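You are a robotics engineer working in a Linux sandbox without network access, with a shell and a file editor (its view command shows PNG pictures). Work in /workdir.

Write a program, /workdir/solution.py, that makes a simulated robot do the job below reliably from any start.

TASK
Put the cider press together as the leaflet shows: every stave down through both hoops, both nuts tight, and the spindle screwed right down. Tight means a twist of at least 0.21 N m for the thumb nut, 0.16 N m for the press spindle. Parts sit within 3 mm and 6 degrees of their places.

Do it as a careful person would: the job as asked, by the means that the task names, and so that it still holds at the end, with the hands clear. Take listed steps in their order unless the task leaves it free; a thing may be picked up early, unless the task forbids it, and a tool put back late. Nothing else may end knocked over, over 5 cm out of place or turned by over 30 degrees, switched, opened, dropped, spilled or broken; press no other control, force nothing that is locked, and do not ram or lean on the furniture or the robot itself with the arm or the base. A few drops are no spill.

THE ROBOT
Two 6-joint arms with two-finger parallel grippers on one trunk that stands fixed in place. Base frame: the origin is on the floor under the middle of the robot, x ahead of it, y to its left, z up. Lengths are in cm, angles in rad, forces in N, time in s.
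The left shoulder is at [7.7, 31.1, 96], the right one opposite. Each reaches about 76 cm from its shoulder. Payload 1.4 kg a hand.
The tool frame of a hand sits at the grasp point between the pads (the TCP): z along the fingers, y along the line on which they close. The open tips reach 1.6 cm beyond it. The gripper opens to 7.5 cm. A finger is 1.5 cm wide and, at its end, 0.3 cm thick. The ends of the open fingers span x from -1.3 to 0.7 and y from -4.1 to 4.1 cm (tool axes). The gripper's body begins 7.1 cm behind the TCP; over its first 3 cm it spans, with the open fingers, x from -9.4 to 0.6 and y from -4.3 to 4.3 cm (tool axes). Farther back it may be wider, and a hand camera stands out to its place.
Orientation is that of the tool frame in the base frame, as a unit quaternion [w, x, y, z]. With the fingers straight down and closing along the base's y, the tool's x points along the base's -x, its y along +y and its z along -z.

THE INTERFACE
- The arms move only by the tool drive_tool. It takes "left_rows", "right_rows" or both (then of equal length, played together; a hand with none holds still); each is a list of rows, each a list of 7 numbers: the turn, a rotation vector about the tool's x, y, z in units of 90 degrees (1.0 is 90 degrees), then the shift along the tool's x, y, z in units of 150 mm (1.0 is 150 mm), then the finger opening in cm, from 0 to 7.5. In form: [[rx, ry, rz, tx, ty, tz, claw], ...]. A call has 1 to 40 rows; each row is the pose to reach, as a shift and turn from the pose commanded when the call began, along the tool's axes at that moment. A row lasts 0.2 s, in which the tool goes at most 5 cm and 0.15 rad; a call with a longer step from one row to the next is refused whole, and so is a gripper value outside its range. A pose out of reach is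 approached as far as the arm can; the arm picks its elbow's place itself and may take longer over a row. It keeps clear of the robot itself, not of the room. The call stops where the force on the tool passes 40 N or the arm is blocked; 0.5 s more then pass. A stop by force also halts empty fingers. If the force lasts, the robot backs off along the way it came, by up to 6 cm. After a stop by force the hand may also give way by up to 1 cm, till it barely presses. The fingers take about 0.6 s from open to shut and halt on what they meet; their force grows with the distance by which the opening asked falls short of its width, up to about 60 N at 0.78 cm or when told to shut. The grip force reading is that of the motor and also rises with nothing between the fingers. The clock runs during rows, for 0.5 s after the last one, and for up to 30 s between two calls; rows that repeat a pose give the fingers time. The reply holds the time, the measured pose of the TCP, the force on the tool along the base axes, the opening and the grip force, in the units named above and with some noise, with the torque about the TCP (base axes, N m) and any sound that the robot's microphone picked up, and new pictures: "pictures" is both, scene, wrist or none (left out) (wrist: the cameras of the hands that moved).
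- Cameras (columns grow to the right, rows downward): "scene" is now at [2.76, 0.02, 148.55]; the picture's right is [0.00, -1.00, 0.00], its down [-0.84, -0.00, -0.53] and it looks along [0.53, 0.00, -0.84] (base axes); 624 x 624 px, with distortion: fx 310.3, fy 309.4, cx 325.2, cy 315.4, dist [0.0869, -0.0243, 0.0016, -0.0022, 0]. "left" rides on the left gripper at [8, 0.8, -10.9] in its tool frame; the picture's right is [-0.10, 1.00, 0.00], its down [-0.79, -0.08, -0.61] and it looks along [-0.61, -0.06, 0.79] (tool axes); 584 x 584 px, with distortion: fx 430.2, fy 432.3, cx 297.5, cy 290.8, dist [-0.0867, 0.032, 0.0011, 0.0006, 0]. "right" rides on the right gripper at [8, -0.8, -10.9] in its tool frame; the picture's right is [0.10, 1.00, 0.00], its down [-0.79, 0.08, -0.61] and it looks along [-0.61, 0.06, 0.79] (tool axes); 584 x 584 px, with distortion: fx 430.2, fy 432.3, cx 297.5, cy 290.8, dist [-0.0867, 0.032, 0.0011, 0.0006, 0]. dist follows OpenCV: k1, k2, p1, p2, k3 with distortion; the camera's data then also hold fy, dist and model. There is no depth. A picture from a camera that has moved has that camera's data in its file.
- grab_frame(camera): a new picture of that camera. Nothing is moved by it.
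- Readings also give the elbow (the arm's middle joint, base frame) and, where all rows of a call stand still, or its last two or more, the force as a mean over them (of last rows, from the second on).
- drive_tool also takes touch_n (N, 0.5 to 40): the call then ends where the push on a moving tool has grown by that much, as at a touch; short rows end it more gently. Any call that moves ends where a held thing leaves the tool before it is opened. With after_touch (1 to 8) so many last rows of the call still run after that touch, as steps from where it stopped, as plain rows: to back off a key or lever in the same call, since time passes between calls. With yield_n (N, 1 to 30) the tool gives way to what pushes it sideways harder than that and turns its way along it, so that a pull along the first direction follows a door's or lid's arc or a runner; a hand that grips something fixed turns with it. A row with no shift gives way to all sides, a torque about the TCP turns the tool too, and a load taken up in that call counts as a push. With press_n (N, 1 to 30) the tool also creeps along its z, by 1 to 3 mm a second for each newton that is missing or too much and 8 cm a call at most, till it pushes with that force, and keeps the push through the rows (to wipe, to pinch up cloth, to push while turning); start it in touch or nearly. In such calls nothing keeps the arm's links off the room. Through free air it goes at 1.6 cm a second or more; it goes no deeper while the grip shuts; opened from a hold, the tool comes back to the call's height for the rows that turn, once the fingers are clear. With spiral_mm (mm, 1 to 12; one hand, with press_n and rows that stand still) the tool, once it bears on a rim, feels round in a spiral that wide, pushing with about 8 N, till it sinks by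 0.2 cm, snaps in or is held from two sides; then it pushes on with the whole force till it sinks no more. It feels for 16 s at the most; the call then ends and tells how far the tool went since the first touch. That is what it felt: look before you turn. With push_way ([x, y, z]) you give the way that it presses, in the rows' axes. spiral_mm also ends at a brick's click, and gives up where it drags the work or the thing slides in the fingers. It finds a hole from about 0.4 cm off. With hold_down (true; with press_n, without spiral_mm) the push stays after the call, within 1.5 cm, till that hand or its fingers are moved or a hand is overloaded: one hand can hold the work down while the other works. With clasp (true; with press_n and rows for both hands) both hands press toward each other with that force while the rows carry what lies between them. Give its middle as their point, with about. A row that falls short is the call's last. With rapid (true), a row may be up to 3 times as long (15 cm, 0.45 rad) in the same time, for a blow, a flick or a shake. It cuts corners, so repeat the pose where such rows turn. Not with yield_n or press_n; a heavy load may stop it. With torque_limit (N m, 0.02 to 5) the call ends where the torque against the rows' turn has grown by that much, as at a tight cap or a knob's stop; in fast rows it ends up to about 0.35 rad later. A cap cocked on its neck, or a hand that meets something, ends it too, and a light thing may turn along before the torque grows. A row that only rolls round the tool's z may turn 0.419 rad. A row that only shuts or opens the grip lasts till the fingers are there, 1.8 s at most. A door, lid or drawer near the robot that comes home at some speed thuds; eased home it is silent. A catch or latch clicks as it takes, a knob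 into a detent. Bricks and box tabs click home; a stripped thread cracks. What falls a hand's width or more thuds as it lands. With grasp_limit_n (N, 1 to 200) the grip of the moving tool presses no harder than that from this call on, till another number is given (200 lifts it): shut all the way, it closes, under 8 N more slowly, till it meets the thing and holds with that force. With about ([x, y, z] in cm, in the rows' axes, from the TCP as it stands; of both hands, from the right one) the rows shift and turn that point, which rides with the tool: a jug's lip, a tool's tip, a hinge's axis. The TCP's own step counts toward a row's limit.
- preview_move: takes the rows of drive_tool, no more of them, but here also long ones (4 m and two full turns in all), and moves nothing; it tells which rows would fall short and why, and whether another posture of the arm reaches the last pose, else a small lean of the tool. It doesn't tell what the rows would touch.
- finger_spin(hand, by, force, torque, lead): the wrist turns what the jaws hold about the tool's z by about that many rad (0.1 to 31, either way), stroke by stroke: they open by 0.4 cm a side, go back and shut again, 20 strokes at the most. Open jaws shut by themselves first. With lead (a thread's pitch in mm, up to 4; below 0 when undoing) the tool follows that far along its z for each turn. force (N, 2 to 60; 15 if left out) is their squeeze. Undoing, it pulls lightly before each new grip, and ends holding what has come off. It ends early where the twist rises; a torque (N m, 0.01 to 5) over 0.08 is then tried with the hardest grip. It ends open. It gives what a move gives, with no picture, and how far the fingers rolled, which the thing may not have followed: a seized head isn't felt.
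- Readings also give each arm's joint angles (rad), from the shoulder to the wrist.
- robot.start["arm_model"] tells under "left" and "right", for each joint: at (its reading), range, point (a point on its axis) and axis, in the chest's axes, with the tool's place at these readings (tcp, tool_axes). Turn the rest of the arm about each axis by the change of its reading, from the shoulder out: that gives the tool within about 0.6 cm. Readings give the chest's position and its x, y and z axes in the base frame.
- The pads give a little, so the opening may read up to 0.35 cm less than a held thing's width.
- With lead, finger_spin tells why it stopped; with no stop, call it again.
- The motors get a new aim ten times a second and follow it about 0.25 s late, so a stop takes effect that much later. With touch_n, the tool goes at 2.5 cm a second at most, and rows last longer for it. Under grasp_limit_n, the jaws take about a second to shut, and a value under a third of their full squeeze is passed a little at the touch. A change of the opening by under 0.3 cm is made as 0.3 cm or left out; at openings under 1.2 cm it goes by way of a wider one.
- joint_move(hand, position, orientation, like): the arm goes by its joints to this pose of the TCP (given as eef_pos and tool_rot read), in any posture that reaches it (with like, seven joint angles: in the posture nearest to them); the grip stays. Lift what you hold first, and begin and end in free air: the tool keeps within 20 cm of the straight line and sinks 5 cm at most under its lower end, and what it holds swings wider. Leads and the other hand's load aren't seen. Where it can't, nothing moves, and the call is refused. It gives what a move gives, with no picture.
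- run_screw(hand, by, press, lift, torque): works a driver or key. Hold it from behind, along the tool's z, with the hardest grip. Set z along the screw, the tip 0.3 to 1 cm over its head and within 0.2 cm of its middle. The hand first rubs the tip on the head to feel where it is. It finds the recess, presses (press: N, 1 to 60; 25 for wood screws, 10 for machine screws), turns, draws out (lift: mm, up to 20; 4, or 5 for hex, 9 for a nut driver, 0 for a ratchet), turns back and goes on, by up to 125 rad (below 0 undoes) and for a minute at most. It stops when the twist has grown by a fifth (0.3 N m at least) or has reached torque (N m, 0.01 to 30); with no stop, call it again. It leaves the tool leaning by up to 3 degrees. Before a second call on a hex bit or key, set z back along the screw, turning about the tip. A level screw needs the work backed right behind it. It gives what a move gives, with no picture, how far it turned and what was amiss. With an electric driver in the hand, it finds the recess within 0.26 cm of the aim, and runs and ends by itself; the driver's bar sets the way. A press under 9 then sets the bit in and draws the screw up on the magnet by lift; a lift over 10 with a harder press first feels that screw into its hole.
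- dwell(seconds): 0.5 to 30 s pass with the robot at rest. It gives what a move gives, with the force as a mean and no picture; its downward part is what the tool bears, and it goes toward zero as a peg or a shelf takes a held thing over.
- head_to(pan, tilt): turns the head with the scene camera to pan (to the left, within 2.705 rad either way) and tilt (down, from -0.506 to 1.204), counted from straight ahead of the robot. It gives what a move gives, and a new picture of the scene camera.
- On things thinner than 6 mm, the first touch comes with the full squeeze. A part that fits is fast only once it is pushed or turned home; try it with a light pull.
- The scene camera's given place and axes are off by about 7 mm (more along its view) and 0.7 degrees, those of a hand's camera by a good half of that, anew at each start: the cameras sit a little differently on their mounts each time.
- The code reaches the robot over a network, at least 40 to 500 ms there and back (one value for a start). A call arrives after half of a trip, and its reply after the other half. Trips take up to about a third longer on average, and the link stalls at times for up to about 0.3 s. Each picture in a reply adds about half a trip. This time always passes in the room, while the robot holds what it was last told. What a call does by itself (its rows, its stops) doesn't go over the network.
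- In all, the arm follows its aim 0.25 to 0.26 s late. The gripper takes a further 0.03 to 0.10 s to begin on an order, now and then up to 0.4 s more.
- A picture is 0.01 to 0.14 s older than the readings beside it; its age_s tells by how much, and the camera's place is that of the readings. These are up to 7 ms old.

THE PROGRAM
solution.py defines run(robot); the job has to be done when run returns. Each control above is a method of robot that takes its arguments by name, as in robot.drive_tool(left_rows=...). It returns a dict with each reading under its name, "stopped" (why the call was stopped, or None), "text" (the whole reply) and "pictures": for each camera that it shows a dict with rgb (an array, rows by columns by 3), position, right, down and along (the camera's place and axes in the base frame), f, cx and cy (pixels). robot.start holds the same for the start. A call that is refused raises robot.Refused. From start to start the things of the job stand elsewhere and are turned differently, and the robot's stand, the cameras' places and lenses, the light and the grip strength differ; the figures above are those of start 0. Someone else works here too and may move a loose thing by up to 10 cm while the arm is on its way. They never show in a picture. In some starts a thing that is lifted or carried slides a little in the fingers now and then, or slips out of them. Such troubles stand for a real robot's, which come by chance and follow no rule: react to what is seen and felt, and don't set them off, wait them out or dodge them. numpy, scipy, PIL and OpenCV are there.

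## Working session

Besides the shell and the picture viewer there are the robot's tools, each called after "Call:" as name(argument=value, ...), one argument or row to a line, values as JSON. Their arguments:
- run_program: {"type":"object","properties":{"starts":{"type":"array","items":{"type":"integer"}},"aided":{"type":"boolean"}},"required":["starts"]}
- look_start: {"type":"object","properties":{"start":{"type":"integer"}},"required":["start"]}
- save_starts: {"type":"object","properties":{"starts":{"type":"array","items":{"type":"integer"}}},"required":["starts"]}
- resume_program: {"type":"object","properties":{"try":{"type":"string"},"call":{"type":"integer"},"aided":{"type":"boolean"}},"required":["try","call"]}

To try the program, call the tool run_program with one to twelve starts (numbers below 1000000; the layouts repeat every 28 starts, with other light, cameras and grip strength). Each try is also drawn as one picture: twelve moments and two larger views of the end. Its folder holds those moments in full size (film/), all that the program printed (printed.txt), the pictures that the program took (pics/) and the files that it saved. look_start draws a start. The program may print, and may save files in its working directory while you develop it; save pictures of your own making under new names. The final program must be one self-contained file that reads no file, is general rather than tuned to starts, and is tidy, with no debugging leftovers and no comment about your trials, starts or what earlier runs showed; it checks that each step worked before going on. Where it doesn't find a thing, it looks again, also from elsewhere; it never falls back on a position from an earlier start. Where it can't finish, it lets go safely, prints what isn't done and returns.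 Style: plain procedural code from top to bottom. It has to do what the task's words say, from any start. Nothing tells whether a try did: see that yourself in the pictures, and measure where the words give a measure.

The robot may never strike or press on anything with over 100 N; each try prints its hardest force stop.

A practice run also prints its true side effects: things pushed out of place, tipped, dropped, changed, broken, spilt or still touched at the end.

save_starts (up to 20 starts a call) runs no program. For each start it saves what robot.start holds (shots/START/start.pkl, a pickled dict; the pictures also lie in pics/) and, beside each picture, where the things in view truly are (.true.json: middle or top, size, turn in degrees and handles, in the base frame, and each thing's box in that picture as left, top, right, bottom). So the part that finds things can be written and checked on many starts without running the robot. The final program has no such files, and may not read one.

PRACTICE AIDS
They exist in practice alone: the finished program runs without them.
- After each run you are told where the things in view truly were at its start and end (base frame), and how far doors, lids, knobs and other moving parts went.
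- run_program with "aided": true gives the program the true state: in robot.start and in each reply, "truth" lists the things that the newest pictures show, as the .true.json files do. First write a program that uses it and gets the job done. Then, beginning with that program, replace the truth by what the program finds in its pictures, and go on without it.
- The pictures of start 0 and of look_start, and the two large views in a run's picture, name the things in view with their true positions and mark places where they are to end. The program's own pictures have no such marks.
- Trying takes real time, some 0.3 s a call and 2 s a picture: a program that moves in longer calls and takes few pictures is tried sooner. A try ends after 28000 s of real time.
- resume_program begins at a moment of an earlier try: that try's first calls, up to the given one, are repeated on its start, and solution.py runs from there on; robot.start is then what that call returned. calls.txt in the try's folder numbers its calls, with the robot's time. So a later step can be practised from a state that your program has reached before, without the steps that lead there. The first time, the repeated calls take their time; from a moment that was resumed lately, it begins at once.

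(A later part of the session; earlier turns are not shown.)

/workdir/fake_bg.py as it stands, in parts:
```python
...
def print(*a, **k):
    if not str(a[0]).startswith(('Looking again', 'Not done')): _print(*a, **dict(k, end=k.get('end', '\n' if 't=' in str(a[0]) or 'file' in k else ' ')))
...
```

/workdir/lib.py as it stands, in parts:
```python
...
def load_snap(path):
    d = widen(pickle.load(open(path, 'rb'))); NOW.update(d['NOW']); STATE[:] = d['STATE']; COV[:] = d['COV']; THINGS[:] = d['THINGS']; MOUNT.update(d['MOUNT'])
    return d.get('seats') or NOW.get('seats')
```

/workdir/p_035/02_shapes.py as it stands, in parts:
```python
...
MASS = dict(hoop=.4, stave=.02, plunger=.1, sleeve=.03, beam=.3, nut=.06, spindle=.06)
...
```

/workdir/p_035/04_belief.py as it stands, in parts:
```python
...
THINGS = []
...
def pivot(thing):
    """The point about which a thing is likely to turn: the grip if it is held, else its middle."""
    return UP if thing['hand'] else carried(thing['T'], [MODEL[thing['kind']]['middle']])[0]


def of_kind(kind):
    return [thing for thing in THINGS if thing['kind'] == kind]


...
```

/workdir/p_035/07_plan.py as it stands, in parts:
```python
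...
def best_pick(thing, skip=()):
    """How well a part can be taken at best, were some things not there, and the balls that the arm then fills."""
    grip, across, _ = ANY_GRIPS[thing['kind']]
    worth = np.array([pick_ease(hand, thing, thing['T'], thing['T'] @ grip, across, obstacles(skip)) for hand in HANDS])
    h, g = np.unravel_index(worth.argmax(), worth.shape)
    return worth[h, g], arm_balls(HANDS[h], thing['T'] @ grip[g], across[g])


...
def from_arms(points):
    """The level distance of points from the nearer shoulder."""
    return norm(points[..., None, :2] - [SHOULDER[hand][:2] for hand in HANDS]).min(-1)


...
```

View /workdir/v/a.png

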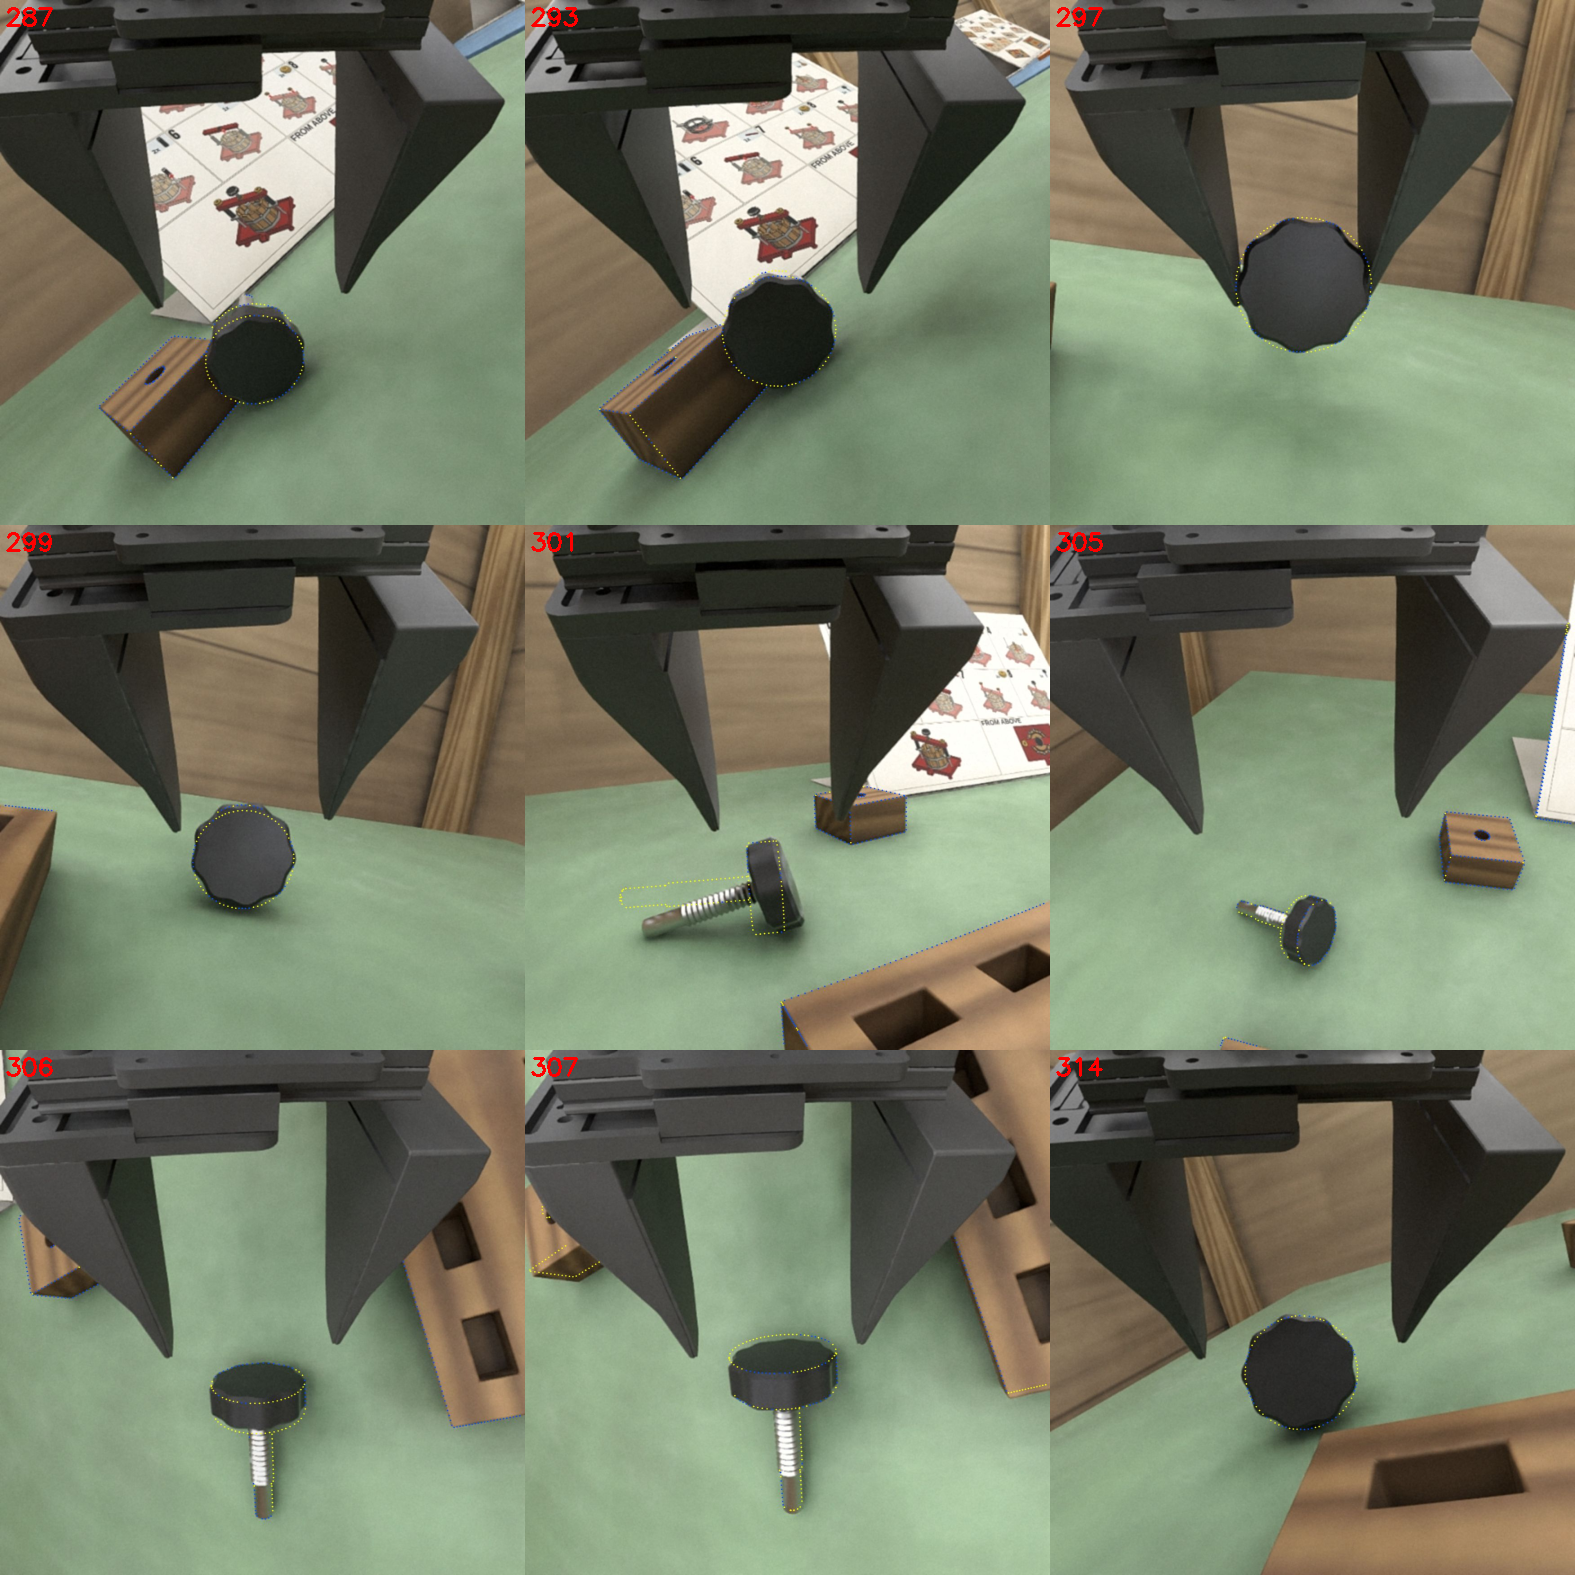

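```bash
cd /workdir; cat p/06_find.py p/07b_look.py
```

```text
# ---------------------------------------------------------------- finding things by their colours

# For each paint, the ranges of log green, log red / green and log blue / green, taken against the table.
SHADES = np.array([[[-.36, .2], [-.1, .06], [-.06, .05]], [[-2, .3], [.55, 2], [-.3, .4]], [[-1, .35], [.17, .55], [-.4, -.02]],
                   [[-4, -.42], [-.1, .2], [-.08, .35]], [[-.9, .45], [.02, .22], [.07, .3]], [[-.8, .4], [-.05, .36], [-1.3, -.08]],
                   [[-1.3, -.2], [.2, .48], [-.25, .02]], [[-4, -.6], [-.1, 2], [-2, .4]], [[.02, 1], [.03, .3], [.05, .35]]])
TRUNK_GREY, TABLE_GREEN = (120, 120, 120), (158, 182, 148)
ZOOM = 260.
CELLS = np.array([[x, y, TABLE] for y in np.arange(-130, 130.) for x in np.arange(-40, 140.)]).reshape(260, 180, 3)
# The ways in which things can rest: turns from upright.
RESTS = dict(stave=[0 * EX, 1.57 * EX, 1.57 * EY], sleeve=[0 * EX, 1.57 * EX], nut=[0 * EX, 1.57 * EX, np.pi * EX],
             plunger=[0 * EX, 1.864 * EX], spindle=[1.57 * EX, 1.28 * EX, np.pi * EX], beam=[0 * EX, 1.57 * EX, 2.8 * EX], hoop=[0 * EX, np.pi * EX])


def balance(cam, points, colour):
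    """Takes out a camera's colour cast from now on, by points that are mostly of a known colour."""
    xy = flat(camera_pose(cam), points)
    xy = xy[(np.abs(xy) < .95 * cam['size'] / cam['f'] / 2).all(1)]
    if cam['name'] != 'scene':
        xy = xy[cast(stage(MOUNT[cam['name']], hand_bodies(cam['name'], np.eye(4))), xy)[1] < 0]
    if len(xy) > 200:
        columns, rows = np.clip(to_pixel(cam, xy), 0, cam['size'] - 1).astype(int).T
        gains = np.median(np.array(colour) / (cv2.blur(cam['rgb'], (3, 3))[rows, columns] + 3), 0)
        NOW['gains'][cam['name']] = NOW['gains'][cam['name']] * (gains / gains[1]).astype(np.float32)


def add_colours(cam):
    """Adds undistorted pictures of how much each pixel looks like each paint, and of where it shows nothing or the robot."""
    cam['T'] = camera_pose(cam)
    cam['mid'] = int(ZOOM * cam['size'][0] / cam['f'][0] / 1.9)
    axis = np.arange(-cam['mid'], cam['mid'] + 1) / ZOOM
    uv = to_pixel(cam, np.stack(np.meshgrid(axis, axis), -1)).astype(np.float32)
    r, g, b = cv2.split(np.log(cv2.remap(cv2.GaussianBlur(cam['rgb'], (0, 0), cam['f'][0] / 450), uv, None, cv2.INTER_LINEAR) + 5))
    shade = np.dstack([g, r - g, b - g])
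    table = (g > 4.4) & (shade[..., 1:] < -.05).all(2)
    if table.sum() > 1500 or cam['name'] not in NOW['tint']:
        NOW['tint'][cam['name']] = np.median(shade[table], 0) if table.any() else np.array([5.2, -.12, -.17])
    shade -= NOW['tint'][cam['name']]
    table = (table & (np.abs(shade) < [.5, .08, .08]).all(2)).astype(np.float32)[..., None]
    shade -= cv2.blur(shade * table, (45, 45)) / (cv2.blur(table, (45, 45))[..., None] + .02)
    cam['looks'] = np.array([np.clip(.5 + np.minimum(shade - low, high - shade) / [.2, .05, .05], 0, 1).prod(2)
                             for low, high in SHADES.transpose(0, 2, 1)], np.float32)
    cam['looks'][BRASS] = np.maximum(cam['looks'][BRASS], .6 * cam['looks'][WHITE])
    if cam['name'] == 'scene':
        robot = arm_bodies('left') + arm_bodies('right') + [(MODEL['trunk'], np.eye(4))]
    else:
        robot = hand_bodies(cam['name'], tool(cam['name'])) + arm_bodies(OTHER[cam['name']])
    cam['blind'] = np.pad(g[1:-1, 1:-1] < 1.7, 1, constant_values=True) | drawn(cam, robot, 6).any(0)


def pixels(cam, points):
    """Row and column of points in the undistorted picture."""
    xy = np.clip(np.rint(flat(cam['T'], points) * ZOOM + cam['mid']), 0, 2 * cam['mid']).astype(int)
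    return xy[..., 1], xy[..., 0]


def drawn(cam, bodies, grow=0):
    """For each paint, the pixels of the undistorted picture that solids of that paint cover."""
    masks = np.zeros(cam['looks'].shape, np.uint8)
    for m, T in bodies:
        for corners, paint in zip(m['corners'], m['paint']):
            xy = np.clip(flat(cam['T'], carried(T, corners)), -20, 20)
            if (np.abs(xy) < 20).all(1).sum() > 2:
                xy -= unit(xy - xy.mean(0)) * .6 / ZOOM
                cv2.fillConvexPoly(masks[paint], cv2.convexHull(((xy * ZOOM + cam['mid']) * 8).astype(np.int32)), 1, cv2.LINE_8, 3)
    return np.array([cv2.dilate(mask, np.ones((2 * grow + 1,) * 2)) for mask in masks]) if grow else masks


def map_table(cam):
    """Adds what a picture shows of the table to its outline, and walls off what lies beside and behind it."""
    add_colours(cam)
    # Looking at a layer below the top as well keeps the table's green rim from counting as top.
    at = pixels(cam, np.array([CELLS, CELLS - 3.5 * UP]))
    NOW['green'] = np.where(cam['blind'][at].any(0), NOW['green'], cam['looks'][GREEN][at].min(0) > .6)
    _, labels, stats, _ = cv2.connectedComponentsWithStats(cv2.erode(NOW['green'].astype(np.uint8), np.ones((3, 3))))
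    top = (labels > 0) & (stats[labels, 4] > 35)
    if top.any():
        centre, size, angle = cv2.minAreaRect(CELLS[top][:, :2].astype(np.float32))
        towards = np.radians(angle + 90 * (size[0] > size[1]))
        towards += np.pi * (np.cos(towards - heading(np.array(centre))) < 0)
        deep, wide = np.sort(size) / 2
        NOW['table'] = pose(turn(UP, towards), [*centre, TABLE]), np.array([deep, wide])
        shoulders = carried(inv(NOW['table'][0]), list(SHOULDER.values()))[:, 1]
        walls = [(deep + 15, 0, 10, 150)] + [(0, s * max(wide + 15, (s * shoulders).max() + 55), 150, 10) for s in (-1, 1)]
        NOW['walls'] = [(np.array([[x, y, -TABLE, 100, a, b, 0, 99] for x, y, a, b in walls]), NOW['table'][0])]


def inland(points):
    """How far points are inside the table's edges."""
    T, half = NOW['table']
    return (half - np.abs((points - T[:3, 3]) @ T[:3, :2])).min(-1)


def evidence(cam):
    """For each paint and pixel: up to 1 if it looks like that paint and no known thing accounts for it, and -1 if it is table."""
    T, half = NOW['table']
    top = carried(T, np.transpose(grid(*(np.linspace(-h, h, 30) for h in half - 1), [0])))
    region = np.zeros(cam['blind'].shape, np.uint8)
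    cv2.fillConvexPoly(region, cv2.convexHull(np.transpose(pixels(cam, top)[::-1]).astype(np.int32)), 1)
    known = drawn(cam, bodies_of(others_than([])), 2)
    known[BROWN] = known[WOOD] = known[BROWN] | known[WOOD]
    looks, green = cam['looks'], cam['looks'][GREEN]
    explained = np.maximum((looks * known).max(0), .4 * known.any(0))
    signs = np.maximum(np.maximum(looks, .3 * (1 - green)) - explained, 0) - green * (1 - explained)
    signs[:WHITE, region == 0] = 0
    signs[np.arange(len(signs)) != BLACK] *= 1 - known[WHITE]
    return signs * ~cam['blind']


def likeness(cam, bodies):
    """How well bodies account for the evidence, without leaving more of their colours around them."""
    masks, signs = drawn(cam, bodies), cam['signs']
    masks[[GREEN, HOLE]] = 0
    inside = masks.any(0)
    around = (cv2.dilate(inside.astype(np.uint8), np.ones((9, 9))) > cv2.dilate(inside.astype(np.uint8), np.ones((3, 3))))
    if not around.any():
        return 0.
    main = masks.sum((1, 2)).argmax()
    return np.where(masks[:, inside], signs[:, inside], -1).max(0).mean() - np.maximum(signs[main][around], 0).mean()


def floor_under(points):
    """The height of what a loose part would rest on at some points."""
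    height = np.full(len(points), TABLE)
    for thing in others_than([]):
        if thing['kind'] in ('pan', 'rack'):
            _, _, _, top, a, b = BULK[thing['kind']][0, :6]
            height[(np.abs(carried(inv(thing['T']), points)[:, :2]) < [a, b]).all(1)] = TABLE + top
    return height


def resting(kind, way, middles, yaws):
    """Poses of a thing that rests in one way on some points."""
    corners = MODEL[kind]['points'] @ rot(way).T
    base = (corners.min(0) + corners.max(0)) / 2 * [1, 1, 0] + corners[:, 2].min() * UP
    return pose(turn(UP, yaws), middles) @ pose(rot(way), -base)


def known_room():
    return prism_set([(BULK[thing['kind']], thing['T']) for thing in others_than([]) if not thing['hand']] + NOW['walls'])


def landing_spots(kind, propped):
    """The points on which a thing may rest freely, or those on which it may stand while it leans on another."""
    T, half = NOW['table']
    spots = carried(T, np.transpose(grid(*(np.arange(-h, h, .7 + .3 * propped) for h in half), [0])))
    spots = spots[from_arms(spots) < 90 + 20 * (kind == 'leaflet')]
    if propped:
        spots = np.concatenate([spots + high * UP for high in (0, FLOOR, 6, FLOOR + HOOP_TOP)])
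        return spots[np.abs(gaps(spots + UP, 0., known_room(), 9.) + .5) < np.ptp(SKIN[kind], axis=0).max() / 2 + 1]
    spots[:, 2] = floor_under(spots) if kind in MASS else TABLE
    return spots


def guesses(cams, kind, bodies, ways, spots):
    """The likeliest poses of a thing, which with all that is on it is made up of bodies."""
    solids = [(carried(T, corners), paint, area) for m, T in bodies for corners, paint, area in zip(m['corners'], m['paint'], m['areas'])]
    share = np.array([area * (paint not in (GREEN, HOLE)) for _, paint, area in solids])
    drawn_from = [solids[i] for i in np.searchsorted(np.cumsum(share) / share.sum(), np.arange(.005, 1, .01))]
    inner = np.array([RANDOM.dirichlet([1, 1, 1]) @ RANDOM.permutation(corners)[:3] for corners, _, _ in drawn_from])
    paints = np.array([paint for _, paint, _ in drawn_from])
    found = []
    for way in ways:
        points = carried(resting(kind, way, spots, 0.), inner[::2])
        backing = np.mean([np.maximum(cam['signs'][paints[::2], *pixels(cam, points)], 0).mean(1) for cam in cams], 0)
        near = spots[np.argsort(-backing)[:min(np.sum(backing > .08), 4000 // len(ways))]]
        yaws = [0.] if kind in ROUND and abs(rot(way)[2, 2]) > .99 else np.radians(np.arange(0, 360, 10))
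        poses = np.array([resting(kind, way, near, yaw) for yaw in yaws])
        score = np.zeros(poses.shape[:2])
        for cam in cams:
            for i, some in enumerate(poses):
                rows, columns = pixels(cam, carried(some, inner))
                area = rows.var(1) * columns.var(1) - ((rows * columns).mean(1) - rows.mean(1) * columns.mean(1)) ** 2
                score[i] += cam['signs'][paints, rows, columns].mean(1) * (np.abs(area) ** .25 * norm(near - cam['T'][:3, 3])) ** .7
        for _ in range(10 * (len(near) > 0)):
            i, j = np.unravel_index(score.argmax(), score.shape)
            found.append((score[i, j], poses[i, j]))
            score[np.ix_(np.abs(wrapped(np.subtract(yaws, yaws[i]))) < .6, norm(near - near[j]) < 3)] = -1
    found.sort(key=lambda item: -item[0])
    return [T for score, T in found[:12] if score > .5 * found[0][0]]


def framed(cam, kind, T):
    """Tells whether nearly all of a thing lies inside a picture."""
    uv = to_pixel(cam, flat(cam['T'], carried(T, SKIN[kind])))
    return ((uv > 8) & (uv < cam['size'] - 8)).all(1).mean() > (.3 if kind == 'leaflet' else .9)


def spot(thing, cams, any_way):
    """Searches pictures for a lost thing with all that is on it, and tells whether it was found.

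    With any_way a part may have fallen over, or lean on something.
    """
    kind, group = thing['kind'], with_riders(thing)
    own = [(MODEL[other['kind']], inv(thing['T']) @ other['T']) for other in group]
    for cam in cams:
        cam['signs'] = evidence(cam)
    trace_views(thing, cams, any_way)
    ways = RESTS.get(kind, [0 * EX])[:None if any_way else 1]
    starts = [(T, None, False) for T in guesses(cams, kind, own, ways, landing_spots(kind, False))]
    starts += [(raised(block['T'], .55), block, False) for block in of_kind('block') if kind == 'spindle' and not block['lost']]
    starts += [(*thing['was'], False)] if thing['was'] else []
    if any_way and kind in MASS:
        leans = [rotvec(turn(axis, angle) @ rot(way)) for way in ways for axis in (EX, EY) for angle in (-.6, -.25, .25, .6)]
        starts += [(T, None, True) for T in guesses(cams, kind, own, ways + leans, landing_spots(kind, True))]
        starts += [(*thing['was'], True)] if thing['was'] else []
    rest, room, best = bodies_of(others_than([])), known_room(), (.55, None, None, None)
    for start, on, propped in starts:
        bodies = [(m, start @ T) for m, T in own]
        middle, leeway = carried(start, [MODEL[kind]['middle']])[0], spread(.6, .12, *((.6, .12) if propped else (.1, .01)))
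        L = np.vstack([np.zeros((6 * len(cams), 6))] + [twist_at(middle, T[:3, 3]) @ np.sqrt(leeway) for _, T in bodies])
        u, _, points, worth = match(cams, bodies, lambda cam, T: rest, L)
        T = twisted(start, L[6 * len(cams):][:6] @ u)
        likes = [likeness(cam, [(m, T @ D) for m, D in own]) for cam in cams if framed(cam, kind, T)]
        like, edges = np.mean(likes or [0]), points @ worth / max(points.sum(), 1)
        # In its holder a part stands out too little by its colour, so its edges have to do.
        like = max(like, edges - .15) if on and like > -.1 else like
        outside = carried(T, SKIN[kind])
        gap = gaps(outside, 0., room).min()
        possible = not any_way or on or gap > -.8 and outside[:, 2].min() > TABLE - .6 and (gap < .8 or not propped)
        trace_spot(kind, T, like, edges, propped, gap, possible)
        score = like + edges - .1 * propped - .1 * (T[2, 2] < -.5)
        if possible and min(like, edges) > .2 and score > best[0]:
            best = score, T, on, propped
    _, T, on, propped = best
    if T is not None:
        for other, (_, D) in zip(group, own):
            if other is not thing:
                settle_thing(other, T @ D, spread(.06, .01, .02), other['on'])
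            elif propped:
                settle_thing(thing, T, spread(.5, .08), on)
            else:
                settle_thing(thing, T, spread(.06, .01) if on else spread(1.5, .05, .1 * any_way, .03 * any_way), on)
        if norm(twist_to(cams[-1]['T'], camera_pose(cams[-1]))) < .5:
            see(cams[-1:], [], group + others_than(group))
        thing['checked'] = cams[-1]['name'] != 'scene'
    return T is not None


def review(cam):
    """Checks what is believed against a fresh picture, and makes that picture ready to be searched."""
    known = [thing for thing in others_than([]) if not thing['hand']]
    fitted = known and see([cam], [(known, .25)])
    for base in known if cam['name'] != 'scene' else []:
        group = with_riders(base)
        if not base['on'] and base['kind'] != 'leaflet' and sum(thing['points'] for thing in group) >= 30 and not fits(group, .3):
            if see_anew([cam], [(base, spread(.8, .1, 0, 0))], [(group, .4)]):
                trace('moved', base['kind'])
                fitted = see([cam], [(known, .25)])
    for thing in known if fitted and cam['name'] != 'scene' else []:
        if not thing['lost'] and framed(cam, thing['kind'], thing['T']) and norm(thing['T'][:3, 3] - cam['T'][:3, 3]) < 60:
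            thing['checked'] |= thing['points'] >= 20 and thing['worth'] > .3
            if thing['points'] >= 30 and thing['worth'] < (.08 if thing['on'] else .2) and not thing['seat'] and thing['kind'] != 'leaflet':
                trace('refuted', thing['kind'], thing['worth'], thing['points'])
                lose(thing)
    add_colours(cam)
    return cam


# ---------------------------------------------------------------- looking round

def lookouts(hand, point, distances):
    """Tool poses from which a hand's camera sees a point, just below the fingertips."""
    towards, tilt, far = grid(heading(point - SHOULDER[hand]) + np.linspace(-1.6, 1.6, 13), np.arange(.1, 1.25, .22), distances)
    R = leaning(towards, tilt)
    return pose(R, point - far[:, None] * (R @ [-.31, 0, .95]) - R @ MOUNT[hand][:3, 3])


def shown(hand, T, points, bodies):
    """The share of some points that a hand's camera sees past bodies, with the tool at T."""
    C = T @ MOUNT[hand]
    xy = flat(C, points)
    depth = cast(stage(C, bodies + hand_bodies(hand, T)), xy)[0]
    return np.mean((depth > (points - C[:3, 3]) @ C[:3, 2] - .5) & (np.abs(xy) < .6).all(1))


def look_at(points, distances, hands=HANDS, unlike=()):
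    """Takes a picture of some points from well above the table, with the empty hand that sees them best, or returns None.

    It is taken from another side than the pictures unlike.
    """
    centre, room, bodies, options = points.mean(0), obstacles(), bodies_of(others_than([])), []
    for hand in hands:
        poses = lookouts(hand, centre, distances)
        poses = poses[ease(hand, poses) > .08]
        balls, radii = arm_balls(hand, poses, 7.5)
        poses = poses[((balls[..., 2] - radii).min(-1) > TABLE + 13) & (clearance(hand, poses, 7.5, room) > 2.9)]
        sight = centre - (poses @ MOUNT[hand])[:, :3, 3]
        worth = -.02 * norm(sight) - np.abs(unit(sight)[:, 2] + .75) + RANDOM.uniform(0, .3, len(poses))
        for cam in unlike:
            worth += 1.5 * np.minimum(norm(unit(sight) - unit(centre - cam['T'][:3, 3])), .7)
        options += [(worth[i] + shown(hand, poses[i], points, bodies), hand, poses[i]) for i in np.argsort(-worth)[:15] if not held(hand)]
    for _, hand, T in sorted(options, key=lambda option: -option[0])[:4]:
        if travel(hand, T, 7.5):
            return review(snap(hand))
    return None


def eyes_on(worker, points, way):
    """The cameras that see some points while a hand takes the poses way: its own and, if that can be brought round, the other's."""
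    centre, hand = points.mean(0), OTHER[worker]
    poses = np.concatenate([tool(hand)[None], lookouts(hand, centre, [21, 26, 32, 40, 48])])
    sight = centre - (poses @ MOUNT[hand])[:, :3, 3]
    theirs = unit(centre - (way[0] @ MOUNT[worker])[:3, 3])
    worth = np.minimum(norm(np.cross(unit(sight), theirs)), .9) - .015 * norm(sight) - .8 * np.abs(unit(sight)[:, 2] + .55)
    worth[0] += .2
    good = np.flatnonzero(ease(hand, poses) > .06)
    good = good[clearance(hand, poses[good], width(hand), obstacles(), partner=as_partner(worker, way)) > 2]
    good = good[np.argsort(-worth[good])[:25]]
    bodies = hand_bodies(worker, way[0])
    seen = np.array([shown(hand, poses[i], points, bodies) for i in good])
    for i in good[seen > .3][np.argsort(-(worth[good] + seen)[seen > .3])[:3]]:
        if i == 0 or travel(hand, poses[i], ask=False):
            return [worker, hand]
    return [worker]


def around(point, size):
    return point + np.r_[np.eye(3), -np.eye(3)] * size


def scan(towards):
    """Turns the head, and returns its picture."""
    reply = NOW['robot'].head_to(pan=float(np.clip(towards, -2, 2)), tilt=.95)
    take_readings(reply)
    return camera('scene', reply['pictures']['scene'])


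def inspect(point, distances):
    """Searches a place from two sides for what is lost."""
    cams = []
    for _ in range(2):
        cams += filter(None, [look_at(around(point, [8, 8, 0]), distances, unlike=cams)])
    for thing in lost_things() if cams else []:
        spot(thing, cams, True)


def sift(cam, any_way):
    """Searches a picture for what is lost. A part that may have fallen is then made sure of from two more sides."""
    for thing in lost_things() if cam else []:
        if thing['lost'] and spot(thing, [cam], any_way) and any_way and thing['kind'] in MASS:
            lose(thing)
            inspect(pivot(thing), [28, 35, 43])


def search(any_way=True):
    """Looks for what is lost: where it was, then with the head, then with the hands all over the table."""
    T, half = NOW['table']
    for distances in ([30, 38], [24, 34, 46]):
        for thing in lost_things():
            if thing['was'] and thing['lost'] and any_way:
                inspect(pivot(thing), distances)
            elif thing['was'] and thing['lost']:
                sift(look_at(around(pivot(thing), [8, 8, 0]), distances), False)
    for aside in (0, -.6, .6):
        if lost_things():
            park()
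            sift(review(scan(heading(T[:3, 3]) + aside)), any_way)
    spots = carried(T, np.transpose(grid([-.75, -.25, .25], np.linspace(-1.1, 1.1, 8), [0])) * np.r_[half, 0])
    for point in sorted(spots, key=from_arms):
        if lost_things():
            sift(look_at(around(point, [8, 8, 0]), [34, 42, 50]), any_way)
    if any(thing['kind'] in MASS or thing['kind'] in ('pan', 'rack') for thing in lost_things()):
        raise RuntimeError('I cannot find the ' + ', '.join(thing['kind'] for thing in lost_things()))


def survey():
    """Finds the table and everything on it, and learns on the way how the arms and cameras are off."""
    for kind in ('leaflet', 'pan', 'rack'):
        new_thing(kind)
    for x, y in zip(*grid(np.arange(-2, 3) * 4.6, [-2.6, 2.6])):
        new_thing('stave', pose(p=[x, y, .6]), of_kind('rack')[0])
    for kind in ('hoop', 'beam', 'plunger', 'block', 'spindle', 'sleeve', 'sleeve', 'nut', 'nut'):
        new_thing(kind)
    balance(snap('scene'), np.transpose(grid(np.linspace(6, 15, 20), np.linspace(-18, 18, 40), [86])), TRUNK_GREY)
    park()
    for towards in (0, 1, -1):
        if NOW['table'] is None:
            map_table(scan(towards))
    if NOW['table'] is None:
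        raise RuntimeError('I cannot find the table')
    for aside in (.7, -.7, 0):
        cam = scan(heading(NOW['table'][0][:3, 3]) + aside)
        map_table(cam)
    sift(cam, False)
    for hand in HANDS:
        start, cams = MOUNT[hand], []
        for towards in heading(NOW['table'][0][:3, 3] - SHOULDER[hand]) + SIDE[hand] * np.array([.35, -.15, .85, 1.35]):
            T = pose(leaning(towards, .4), SHOULDER[hand] + turn(UP, towards)[:, 0] * 30 + UP * 10)
            travel(hand, T, 7.5)
            balance(snap(hand), CELLS[NOW['green']], TABLE_GREEN)
            cams.append(snap(hand))
            fit_mount(cams, start)
            sift(review(cams[-1]), False)
            if len(cams) % 2 == 0:
                map_table(scan(heading(NOW['table'][0][:3, 3]) + .7 * SIDE[hand]))
    for _ in range(2):
        search(False)
        for thing in others_than([]):
            if not thing['checked'] and not thing['on'] and thing['kind'] != 'leaflet':
                sift(look_at(around(pivot(thing), [4, 4, 0]), [28, 36, 44]), False)
    search(False)
```

```bash
cd /workdir; sed -n '104,301p' p/04_belief.py; grep "^\[98[01] " runs/035_start144/out.txt | cut -c1-150
```

```text
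def new_thing(kind, T=np.eye(4), on=None):
    THINGS.append(dict(kind=kind, at=len(STATE) + 6 * len(THINGS) + np.arange(6), T=T, on=on, hand=None, seat=None,
                       lost=True, was=None, checked=False, tries=0))
    return THINGS[-1]


def settle_thing(thing, T, cov, on=None, hand=None):
    """Believes a thing to be at T, forgetting all else about it. One that is on another shares that one's errors;
    for one in a hand, T is in the tool's frame."""
    at = thing['at']
    COV[at], COV[:, at] = 0, 0
    if on:
        M = twist_at(on['T'][:3, 3], T[:3, 3])
        COV[at] = M @ COV[on['at']]
        COV[:, at] = COV[:, on['at']] @ M.T
    thing.update(T=T, on=on, hand=hand, lost=False)
    M = twist_at(pivot(thing), T[:3, 3])
    COV[np.ix_(at, at)] += M @ cov @ M.T


def pivot(thing):
    """The point about which a thing is likely to turn: the grip if it is held, else its middle."""
    return UP if thing['hand'] else carried(thing['T'], [MODEL[thing['kind']]['middle']])[0]


def of_kind(kind):
    return [thing for thing in THINGS if thing['kind'] == kind]


def with_riders(thing):
    return [thing] + [rider for other in THINGS if other['on'] is thing for rider in with_riders(other)]


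def base_of(thing):
    return base_of(thing['on']) if thing['on'] else thing


def press():
    return with_riders(of_kind('pan')[0])


def held(hand):
    return next((thing for thing in THINGS if thing['hand'] == hand), None)


def where(thing):
    return tool(thing['hand']) @ thing['T'] if thing['hand'] else thing['T']


def doubt(thing, cov):
    """Allows for a thing having moved, together with all that is on it."""
    M = np.zeros((len(COV), 6))
    for other in with_riders(thing):
        M[other['at']] = twist_at(pivot(thing), other['T'][:3, 3])
    COV[:] += M @ cov @ M.T


def thing_slopes(thing):
    hand = thing['hand']
    H = tool_slopes(hand, where(thing)[:3, 3]) if hand else np.zeros((6, len(COV)))
    H[:, thing['at']] = both(tool(hand)[:3, :3]) if hand else np.eye(6)
    if thing['kind'] in ROUND:
        axis = where(thing)[:3, 2]
        H[3:] -= np.outer(axis, axis) @ H[3:]
    return H


def camera_pose(cam):
    if cam['name'] == 'scene':
        return cam['given'] @ twisted(np.eye(4), STATE[AT['scene']])
    return tool(cam['name']) @ MOUNT[cam['name']]


def camera_slopes(cam):
    if cam['name'] != 'scene':
        return tool_slopes(cam['name'], cam['T'][:3, 3])
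    H = np.zeros((6, len(COV)))
    H[:, AT['scene']] = both(cam['T'][:3, :3])
    return H


def snap(name):
    cam = camera(name, NOW['robot'].grab_frame(camera=name)['pictures'][name])
    cam['T'] = camera_pose(cam)
    return cam


def hand_bodies(hand, T):
    jaws = {s: T @ pose(p=s * EY * width(hand) / 2) for s in (-1, 1)}
    return [(part[s], jaws[s]) for part in (FINGER, KNUCKLE) for s in (-1, 1)] + [(PALM, T)]


def arm_bodies(hand):
    T = tool(hand)
    points, wrist, _ = chain(hand, inverse(hand, T))
    ways = unit(np.diff(points[:3], axis=0))
    links = [pose(np.c_[np.cross(wrist[:, 1], way), wrist[:, 1], way], start) for start, way in zip(points, ways)]
    return hand_bodies(hand, T) + [(RIG[hand], T), (MODEL['wrist'], pose(wrist, points[3]))] + [(MODEL['link'], link) for link in links]


def bodies_of(things):
    return [(MODEL[thing['kind']], where(thing)) for thing in things]


def others_than(group):
    return [thing for thing in THINGS if not thing['lost'] and not any(thing is member for member in group)]


def lose(thing):
    for other in with_riders(thing):
        other['lost'] = True
    thing.update(was=(thing['T'], thing['on']), on=None, seat=None)


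def lost_things():
    return [thing for thing in THINGS if thing['lost'] and not thing['on']]


def set_load(hand, mass):
    at = AT[hand][LOAD]
    COV[at], COV[:, at] = 0, 0
    STATE[at], COV[at, at] = mass, (mass / 2) ** 2


def check_loads():
    """Breaks off the work if a part has slipped out of a hand; that part is then lost somewhere below it."""
    for hand in HANDS:
        thing = held(hand)
        if thing and NOW['opening'][hand] == 0 and width(hand) < thing['across'] - .6:
            low = carried(where(thing), SKIN[thing['kind']])[:, 2].min()
            settle_thing(thing, raised(where(thing), TABLE - low), spread(1., .1))
            lose(thing)
            set_load(hand, 0.)
            trace('SLIPPED', thing['kind'], thing['T'][:3, 3], low - TABLE, width(hand))
            raise InterruptedError('the ' + thing['kind'] + ' has slipped out')


def fits(things, least):
    """Tells whether some things, taken together, fitted the pictures in which they were last looked for."""
    points = [thing['points'] for thing in things]
    return least == 0 or sum(points) >= 10 and np.average([thing['worth'] for thing in things], weights=points) >= least


def see(cams, teams, company=()):
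    """Fits teams [(things, least worth)], and some company, to fresh pictures, and believes the result if each team fits.

    Each thing's 'points' and 'worth' then tell how much of its outline showed and how well that fitted.
    """
    group = list({id(thing): thing for things, _ in [*teams, (company, 0)] for thing in things}.values())
    for cam in cams:
        cam['T'] = camera_pose(cam)
    H = np.vstack([camera_slopes(cam) for cam in cams] + [thing_slopes(thing) for thing in group])
    blur = np.tile([.015, .015, .015, .0008, .0008, .0008], len(cams) + len(group))
    values, vectors = np.linalg.eigh(H @ COV @ H.T + np.diag(blur ** 2))
    still, arms = bodies_of(others_than(group)), {hand: arm_bodies(hand) for hand in HANDS}

    def rest(cam, T):
        if cam['name'] == 'scene':
            return still + arms['left'] + arms['right']
        return still + arms[OTHER[cam['name']]] + hand_bodies(cam['name'], T @ inv(MOUNT[cam['name']]))

    crisp = np.array([CRISP.get(thing['kind'], 1) for thing in group])
    u, told, points, worth = match(cams, bodies_of(group), rest, vectors * np.sqrt(values), .26 * crisp)
    worth /= crisp
    for thing, n, w in zip(group, points, worth):
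        thing.update(points=n, worth=w)
    trace_see(cams, group, points, worth, u)
    if not all(fits(*team) for team in teams):
        return False
    K = COV @ H.T @ (vectors / np.sqrt(values))
    change = K @ u
    COV[:] -= K @ (np.eye(len(u)) - np.linalg.inv(np.eye(len(u)) + told)) @ K.T
    COV[:] = (COV + COV.T) / 2
    STATE[:] += change[:len(STATE)]
    for thing in THINGS:
        thing['T'] = twisted(thing['T'], change[thing['at']])
    trace_belief(group)
    return True


def see_anew(cams, doubts, teams, company=()):
    """Like see, but allows for things having moved by [(thing, covariance)]."""
    before = COV.copy()
    for thing, cov in doubts:
        doubt(thing, cov)
    seen = see(cams, teams, company)
    if not seen:
        COV[:] = before
    return seen


def fit_mount(cams, start):
    """Finds how a hand's camera sits on its mount, from the open fingers in its pictures."""
    hand = cams[0]['name']
    bodies = hand_bodies(hand, np.eye(4))
    L = np.vstack([np.sqrt(spread(.35, .004))] * len(cams) + [np.zeros((12, 6))])
    u = match([dict(cam, T=start) for cam in cams], bodies[:2], lambda cam, T: bodies[2:], L)[0]
    MOUNT[hand] = twisted(start, L[:6] @ u)
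[981 1959]   see304 l lea:111/0.56 rac:15/0.56 blo:120/0.68 |u|=6.3
[981 1959]   VIEWS 13 spindle (left left) ()
[981 1959]     spot spindle [62.67 38.92 75.49] yaw -17 tilt 73 0.65 0.32  3.00 
[981 1959]     spot spindle [62.14 39.73 76.23] yaw -11 tilt 90 0.29 0.16  3.00 
[981 1959]     spot spindle [62.00 36.50 78.03] yaw 0 tilt 180 0.23 0.09  3.00 
[981 1959]     spot spindle [89.77 16.51 75.59] yaw 79 tilt 73 0.30 0.04  -3.11 no
[981 1959]     spot spindle [92.89 16.97 76.30] yaw -70 tilt 90 0.29 0.05  -3.21 no
[981 1959]     spot spindle [74.83 23.54 78.60] yaw -84 tilt 0 -0.42 0.04  -0.56 
[981 1959]     spot spindle [62.29 39.66 76.24] yaw -12 tilt 90 0.30 0.16  3.00 
[981 1959]     spot spindle [89.57 16.51 75.43] yaw 73 tilt 77 0.33 0.06 P -3.07 no
[981 1959]     spot spindle [90.78 16.03 76.05] yaw 79 tilt 75 0.12 0.05 P -3.55 no
[981 1959]     spot spindle [94.00 16.89 76.24] yaw -71 tilt 90 0.29 0.04 P -3.37 no
[981 1959]     spot spindle [89.63 16.11 75.47] yaw 81 tilt 73 0.29 0.04 P -3.48 no
[981 1959]     spot spindle [94.55 16.39 76.02] yaw -73 tilt 78 0.27 0.06 P -3.19 no
[981 1959]     spot spindle [90.96 16.03 76.03] yaw 80 tilt 76 0.10 0.05 P -3.50 no
[981 1959]     spot spindle [89.78 16.62 75.38] yaw 91 tilt 77 0.31 0.05 P -2.96 no
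[981 1959]     spot spindle [94.30 16.10 75.46] yaw -82 tilt 76 0.28 0.06 P -3.30 no
[981 1959]     spot spindle [94.39 16.09 75.51] yaw -79 tilt 73 0.26 0.07 P -3.14 no
[981 1959]     spot spindle [94.41 16.18 75.64] yaw -83 tilt 74 0.26 0.06 P -3.43 no
[981 1959]     spot spindle [90.72 15.71 75.72] yaw 71 tilt 74 0.16 0.04 P -3.76 no
[981 1959]     spot spindle [93.00 16.35 76.10] yaw -78 tilt 87 0.27 0.05 P -3.24 no
[981 1959]     spot spindle [62.93 38.89 75.65] yaw -5 tilt 78 0.52 0.29 P 3.00 no
[981 1959]   see305 l spi:92/0.58 lea:111/0.57 rac:15/0.57 blo:120/0.70 |u|=1.9
[981 1959] PLAN spindle left 0.24 4.64 1.40 37.49
```

```bash
cd /workdir; export OMP_NUM_THREADS=1; grep -B6 -A8 FETCH runs/035_start222/out.txt | grep -v " spot\|truth-b" | cut -c1-140; cat > t57.py <<'E'
exec(open('/workdir/lib.py').read())
seen=set()
for d in sorted(glob.glob('/workdir/runs/03[345]_start*'),key=lambda d:(int(d.split('start')[1])%28,d)):
    if not os.path.exists(d+'/snap_survey.pkl'): continue
    seats=load_snap(d+'/snap_survey.pkl'); k=int(d.split('start')[1])
    sp=of_kind('spindle')[0]; bl=of_kind('block')[0]
    txt=open(d+'/out.txt').read().split('\n')
    ev=[l.split('] ',1)[1][:44] for l in txt if 'PLAN spindle' in l or 'RELAY spindle' in l]
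    print(k%28,d[-12:],'in block' if sp['on'] else 'lying   ','%.0f'%from_arms(pivot(sp)),'best %.2f'%best_pick(sp,[t for t in THINGS if t['kind'] in MASS or t['kind']=='pan'])[0],ev[:3])
E
python t57.py
```

```text
[403 792] in sleeve (0.03 7.85 0.00) True
[404 797] down sleeve (0.05 0.24 0.00) (-0.50 0.60 1.00)
[408 801]   see126 l+r sle:138/0.62 pan:271/0.51 hoo:570/0.58 sta:31/0.51 sta:122/0.56 sta:104/0.54 sta:127/0.51 sta:34/0.42 sta:92/0.50 sta
[408 801] SEATED sleeve True (0.05 0.07 0.01)
[408 801] SNAPSHOT sleeve call 408 real 1427 cpu 136
[408 801] FETCH beam left 0.25 [-7.00 0.24 -0.00]
[410 809]   see127 l bea:447/0.68 |u|=1.7
[416 822]   see128 l bea:442/0.16 blo:30/0.63 |u|=0.9
[416 822]   see129 l bea:364/0.04 blo:30/0.63 |u|=1.0
[416 822]   see130 l bea:442/0.16 blo:30/0.63 |u|=0.9
[419 829]   see131 l lea:55/0.72 rac:28/0.71 spi:39/0.37 |u|=2.4
[421 832]   see132 l lea:168/0.66 rac:95/0.72 blo:103/0.66 spi:75/0.72 |u|=1.8
[421 832]   VIEWS 2 beam (left left) (((66.30 68.70 75.10) 0))
0 033_start168 lying    60 best 0.35 []
0 035_start196 lying    59 best 0.35 ['RELAY spindle left 0.59 [64.01 10.69 76.29] ', 'PLAN spindle left 0.63 4.64 1.40 52.54']
1 035_start197 in block 70 best 0.35 ['PLAN spindle left 0.63 4.64 1.40 59.76']
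2 033_start142 in block 70 best 0.35 ['PLAN spindle left 0.66 4.64 1.40 55.15']
3 033_start171 lying    64 best 0.35 ['RELAY spindle left 0.14 [62.45 15.02 76.29] ', 'RELAY spindle left 0.01 [61.24 15.01 76.29] ', 'RELAY spindle left -0.06 [60.49 14.87 76.28]']
4 033_start144 lying    66 best -0.00 []
4 034_start144 lying    65 best -0.00 []
4 035_start144 lying    66 best -0.00 ['RELAY spindle left -0.12 [76.10 16.20 76.25]', 'RELAY spindle left -0.32 [76.11 16.19 76.23]', 'PLAN spindle left -0.54 4.64 1.40 52.57']
4 035_start200 lying    68 best -0.00 ['RELAY spindle left 0.20 [78.14 16.40 76.34] ', 'PLAN spindle left 0.22 1.56 1.40 90.07', 'PLAN spindle left -0.18 4.64 1.40 45.00']
5 035_start201 in block 58 best 0.35 ['PLAN spindle left 0.75 4.64 1.40 30.07']
6 033_start174 lying    55 best 0.35 ['RELAY spindle left 0.62 [62.77 9.17 76.29] [', 'PLAN spindle left 0.67 4.64 1.40 44.82']
7 035_start203 lying    75 best 0.26 ['RELAY spindle left -0.02 [74.54 13.87 76.31]']
8 033_start176 lying    68 best 0.35 ['RELAY spindle left -0.04 [66.86 19.87 76.29]', 'RELAY spindle left -0.16 [65.32 19.92 76.25]', 'PLAN spindle left 0.00 1.56 1.40 89.90']
9 035_start205 in block 69 best 0.35 ['PLAN spindle left 0.66 4.64 1.40 54.99']
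10 033_start178 lying    64 best 0.35 ['RELAY spindle left 0.62 [59.97 2.07 76.29] [', 'PLAN spindle left 0.68 4.64 1.40 47.50']
11 033_start151 lying    56 best 0.35 ['RELAY spindle right 0.47 [56.78 -28.33 76.27', 'PLAN spindle right 0.46 4.64 1.40 49.70']
11 035_start207 lying    56 best 0.35 ['RELAY spindle right 0.51 [56.52 -28.48 76.29', 'PLAN spindle right 0.56 4.64 1.40 29.79']
12 035_start208 lying    68 best 0.35 ['RELAY spindle left 0.04 [68.88 30.69 76.39] ', 'RELAY spindle left 0.01 [69.64 30.89 76.35] ', 'PLAN spindle left 0.04 4.64 1.40 82.41']
13 033_start181 lying    47 best 0.35 ['PLAN spindle left 0.63 4.64 1.40 52.51']
13 035_start209 lying    47 best 0.35 ['PLAN spindle left 0.63 4.64 1.40 52.46']
14 033_start154 lying    74 best 0.20 ['RELAY spindle right 0.10 [73.72 -1.19 76.30]', 'PLAN spindle right 0.53 4.64 1.40 59.95']
14 035_start210 lying    74 best 0.19 ['RELAY spindle right -0.14 [73.43 -0.93 76.30', 'PLAN spindle right 0.09 1.56 1.40 89.89']
15 033_start183 lying    60 best 0.35 []
15 034_start183 lying    60 best 0.35 ['PLAN spindle left 0.45 1.56 1.40 90.05']
16 033_start184 lying    67 best 0.35 ['PLAN spindle left 0.27 1.56 1.40 90.00', 'PLAN spindle left 0.42 4.64 1.40 62.49', 'PLAN spindle right 0.15 1.56 1.40 89.94']
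17 034_start185 in block 65 best 0.35 ['PLAN spindle left 0.70 4.64 1.40 47.46']
18 034_start186 lying    73 best -0.00 ['RELAY spindle left 0.03 [78.09 4.69 76.38] [', 'PLAN spindle left 0.14 1.56 1.40 90.11', 'PLAN spindle left -0.59 4.64 1.40 60.31']
19 034_start187 in block 42 best 0.35 ['PLAN spindle left 0.75 4.64 1.40 29.87']
20 034_start188 lying    67 best 0.35 ['PLAN spindle right 0.27 4.64 1.40 37.55']
21 034_start189 in block 73 best 0.35 ['PLAN spindle left 0.53 4.64 1.40 67.41']
22 034_start190 lying    40 best 0.35 ['PLAN spindle left 0.49 4.64 1.40 37.52']
23 034_start191 lying    59 best 0.35 ['PLAN spindle right 0.39 4.64 1.40 45.05']
24 034_start192 in block 64 best 0.35 ['PLAN spindle left 0.71 4.64 1.40 45.02']
25 034_start193 in block 63 best 0.35 ['PLAN spindle left 0.71 4.64 1.40 45.05']
26 035_start222 in block 57 best 0.35 ['PLAN spindle left 0.75 4.64 1.40 29.96']
27 034_start195 lying    66 best 0.35 ['PLAN spindle left 0.10 1.56 1.40 90.20']
```

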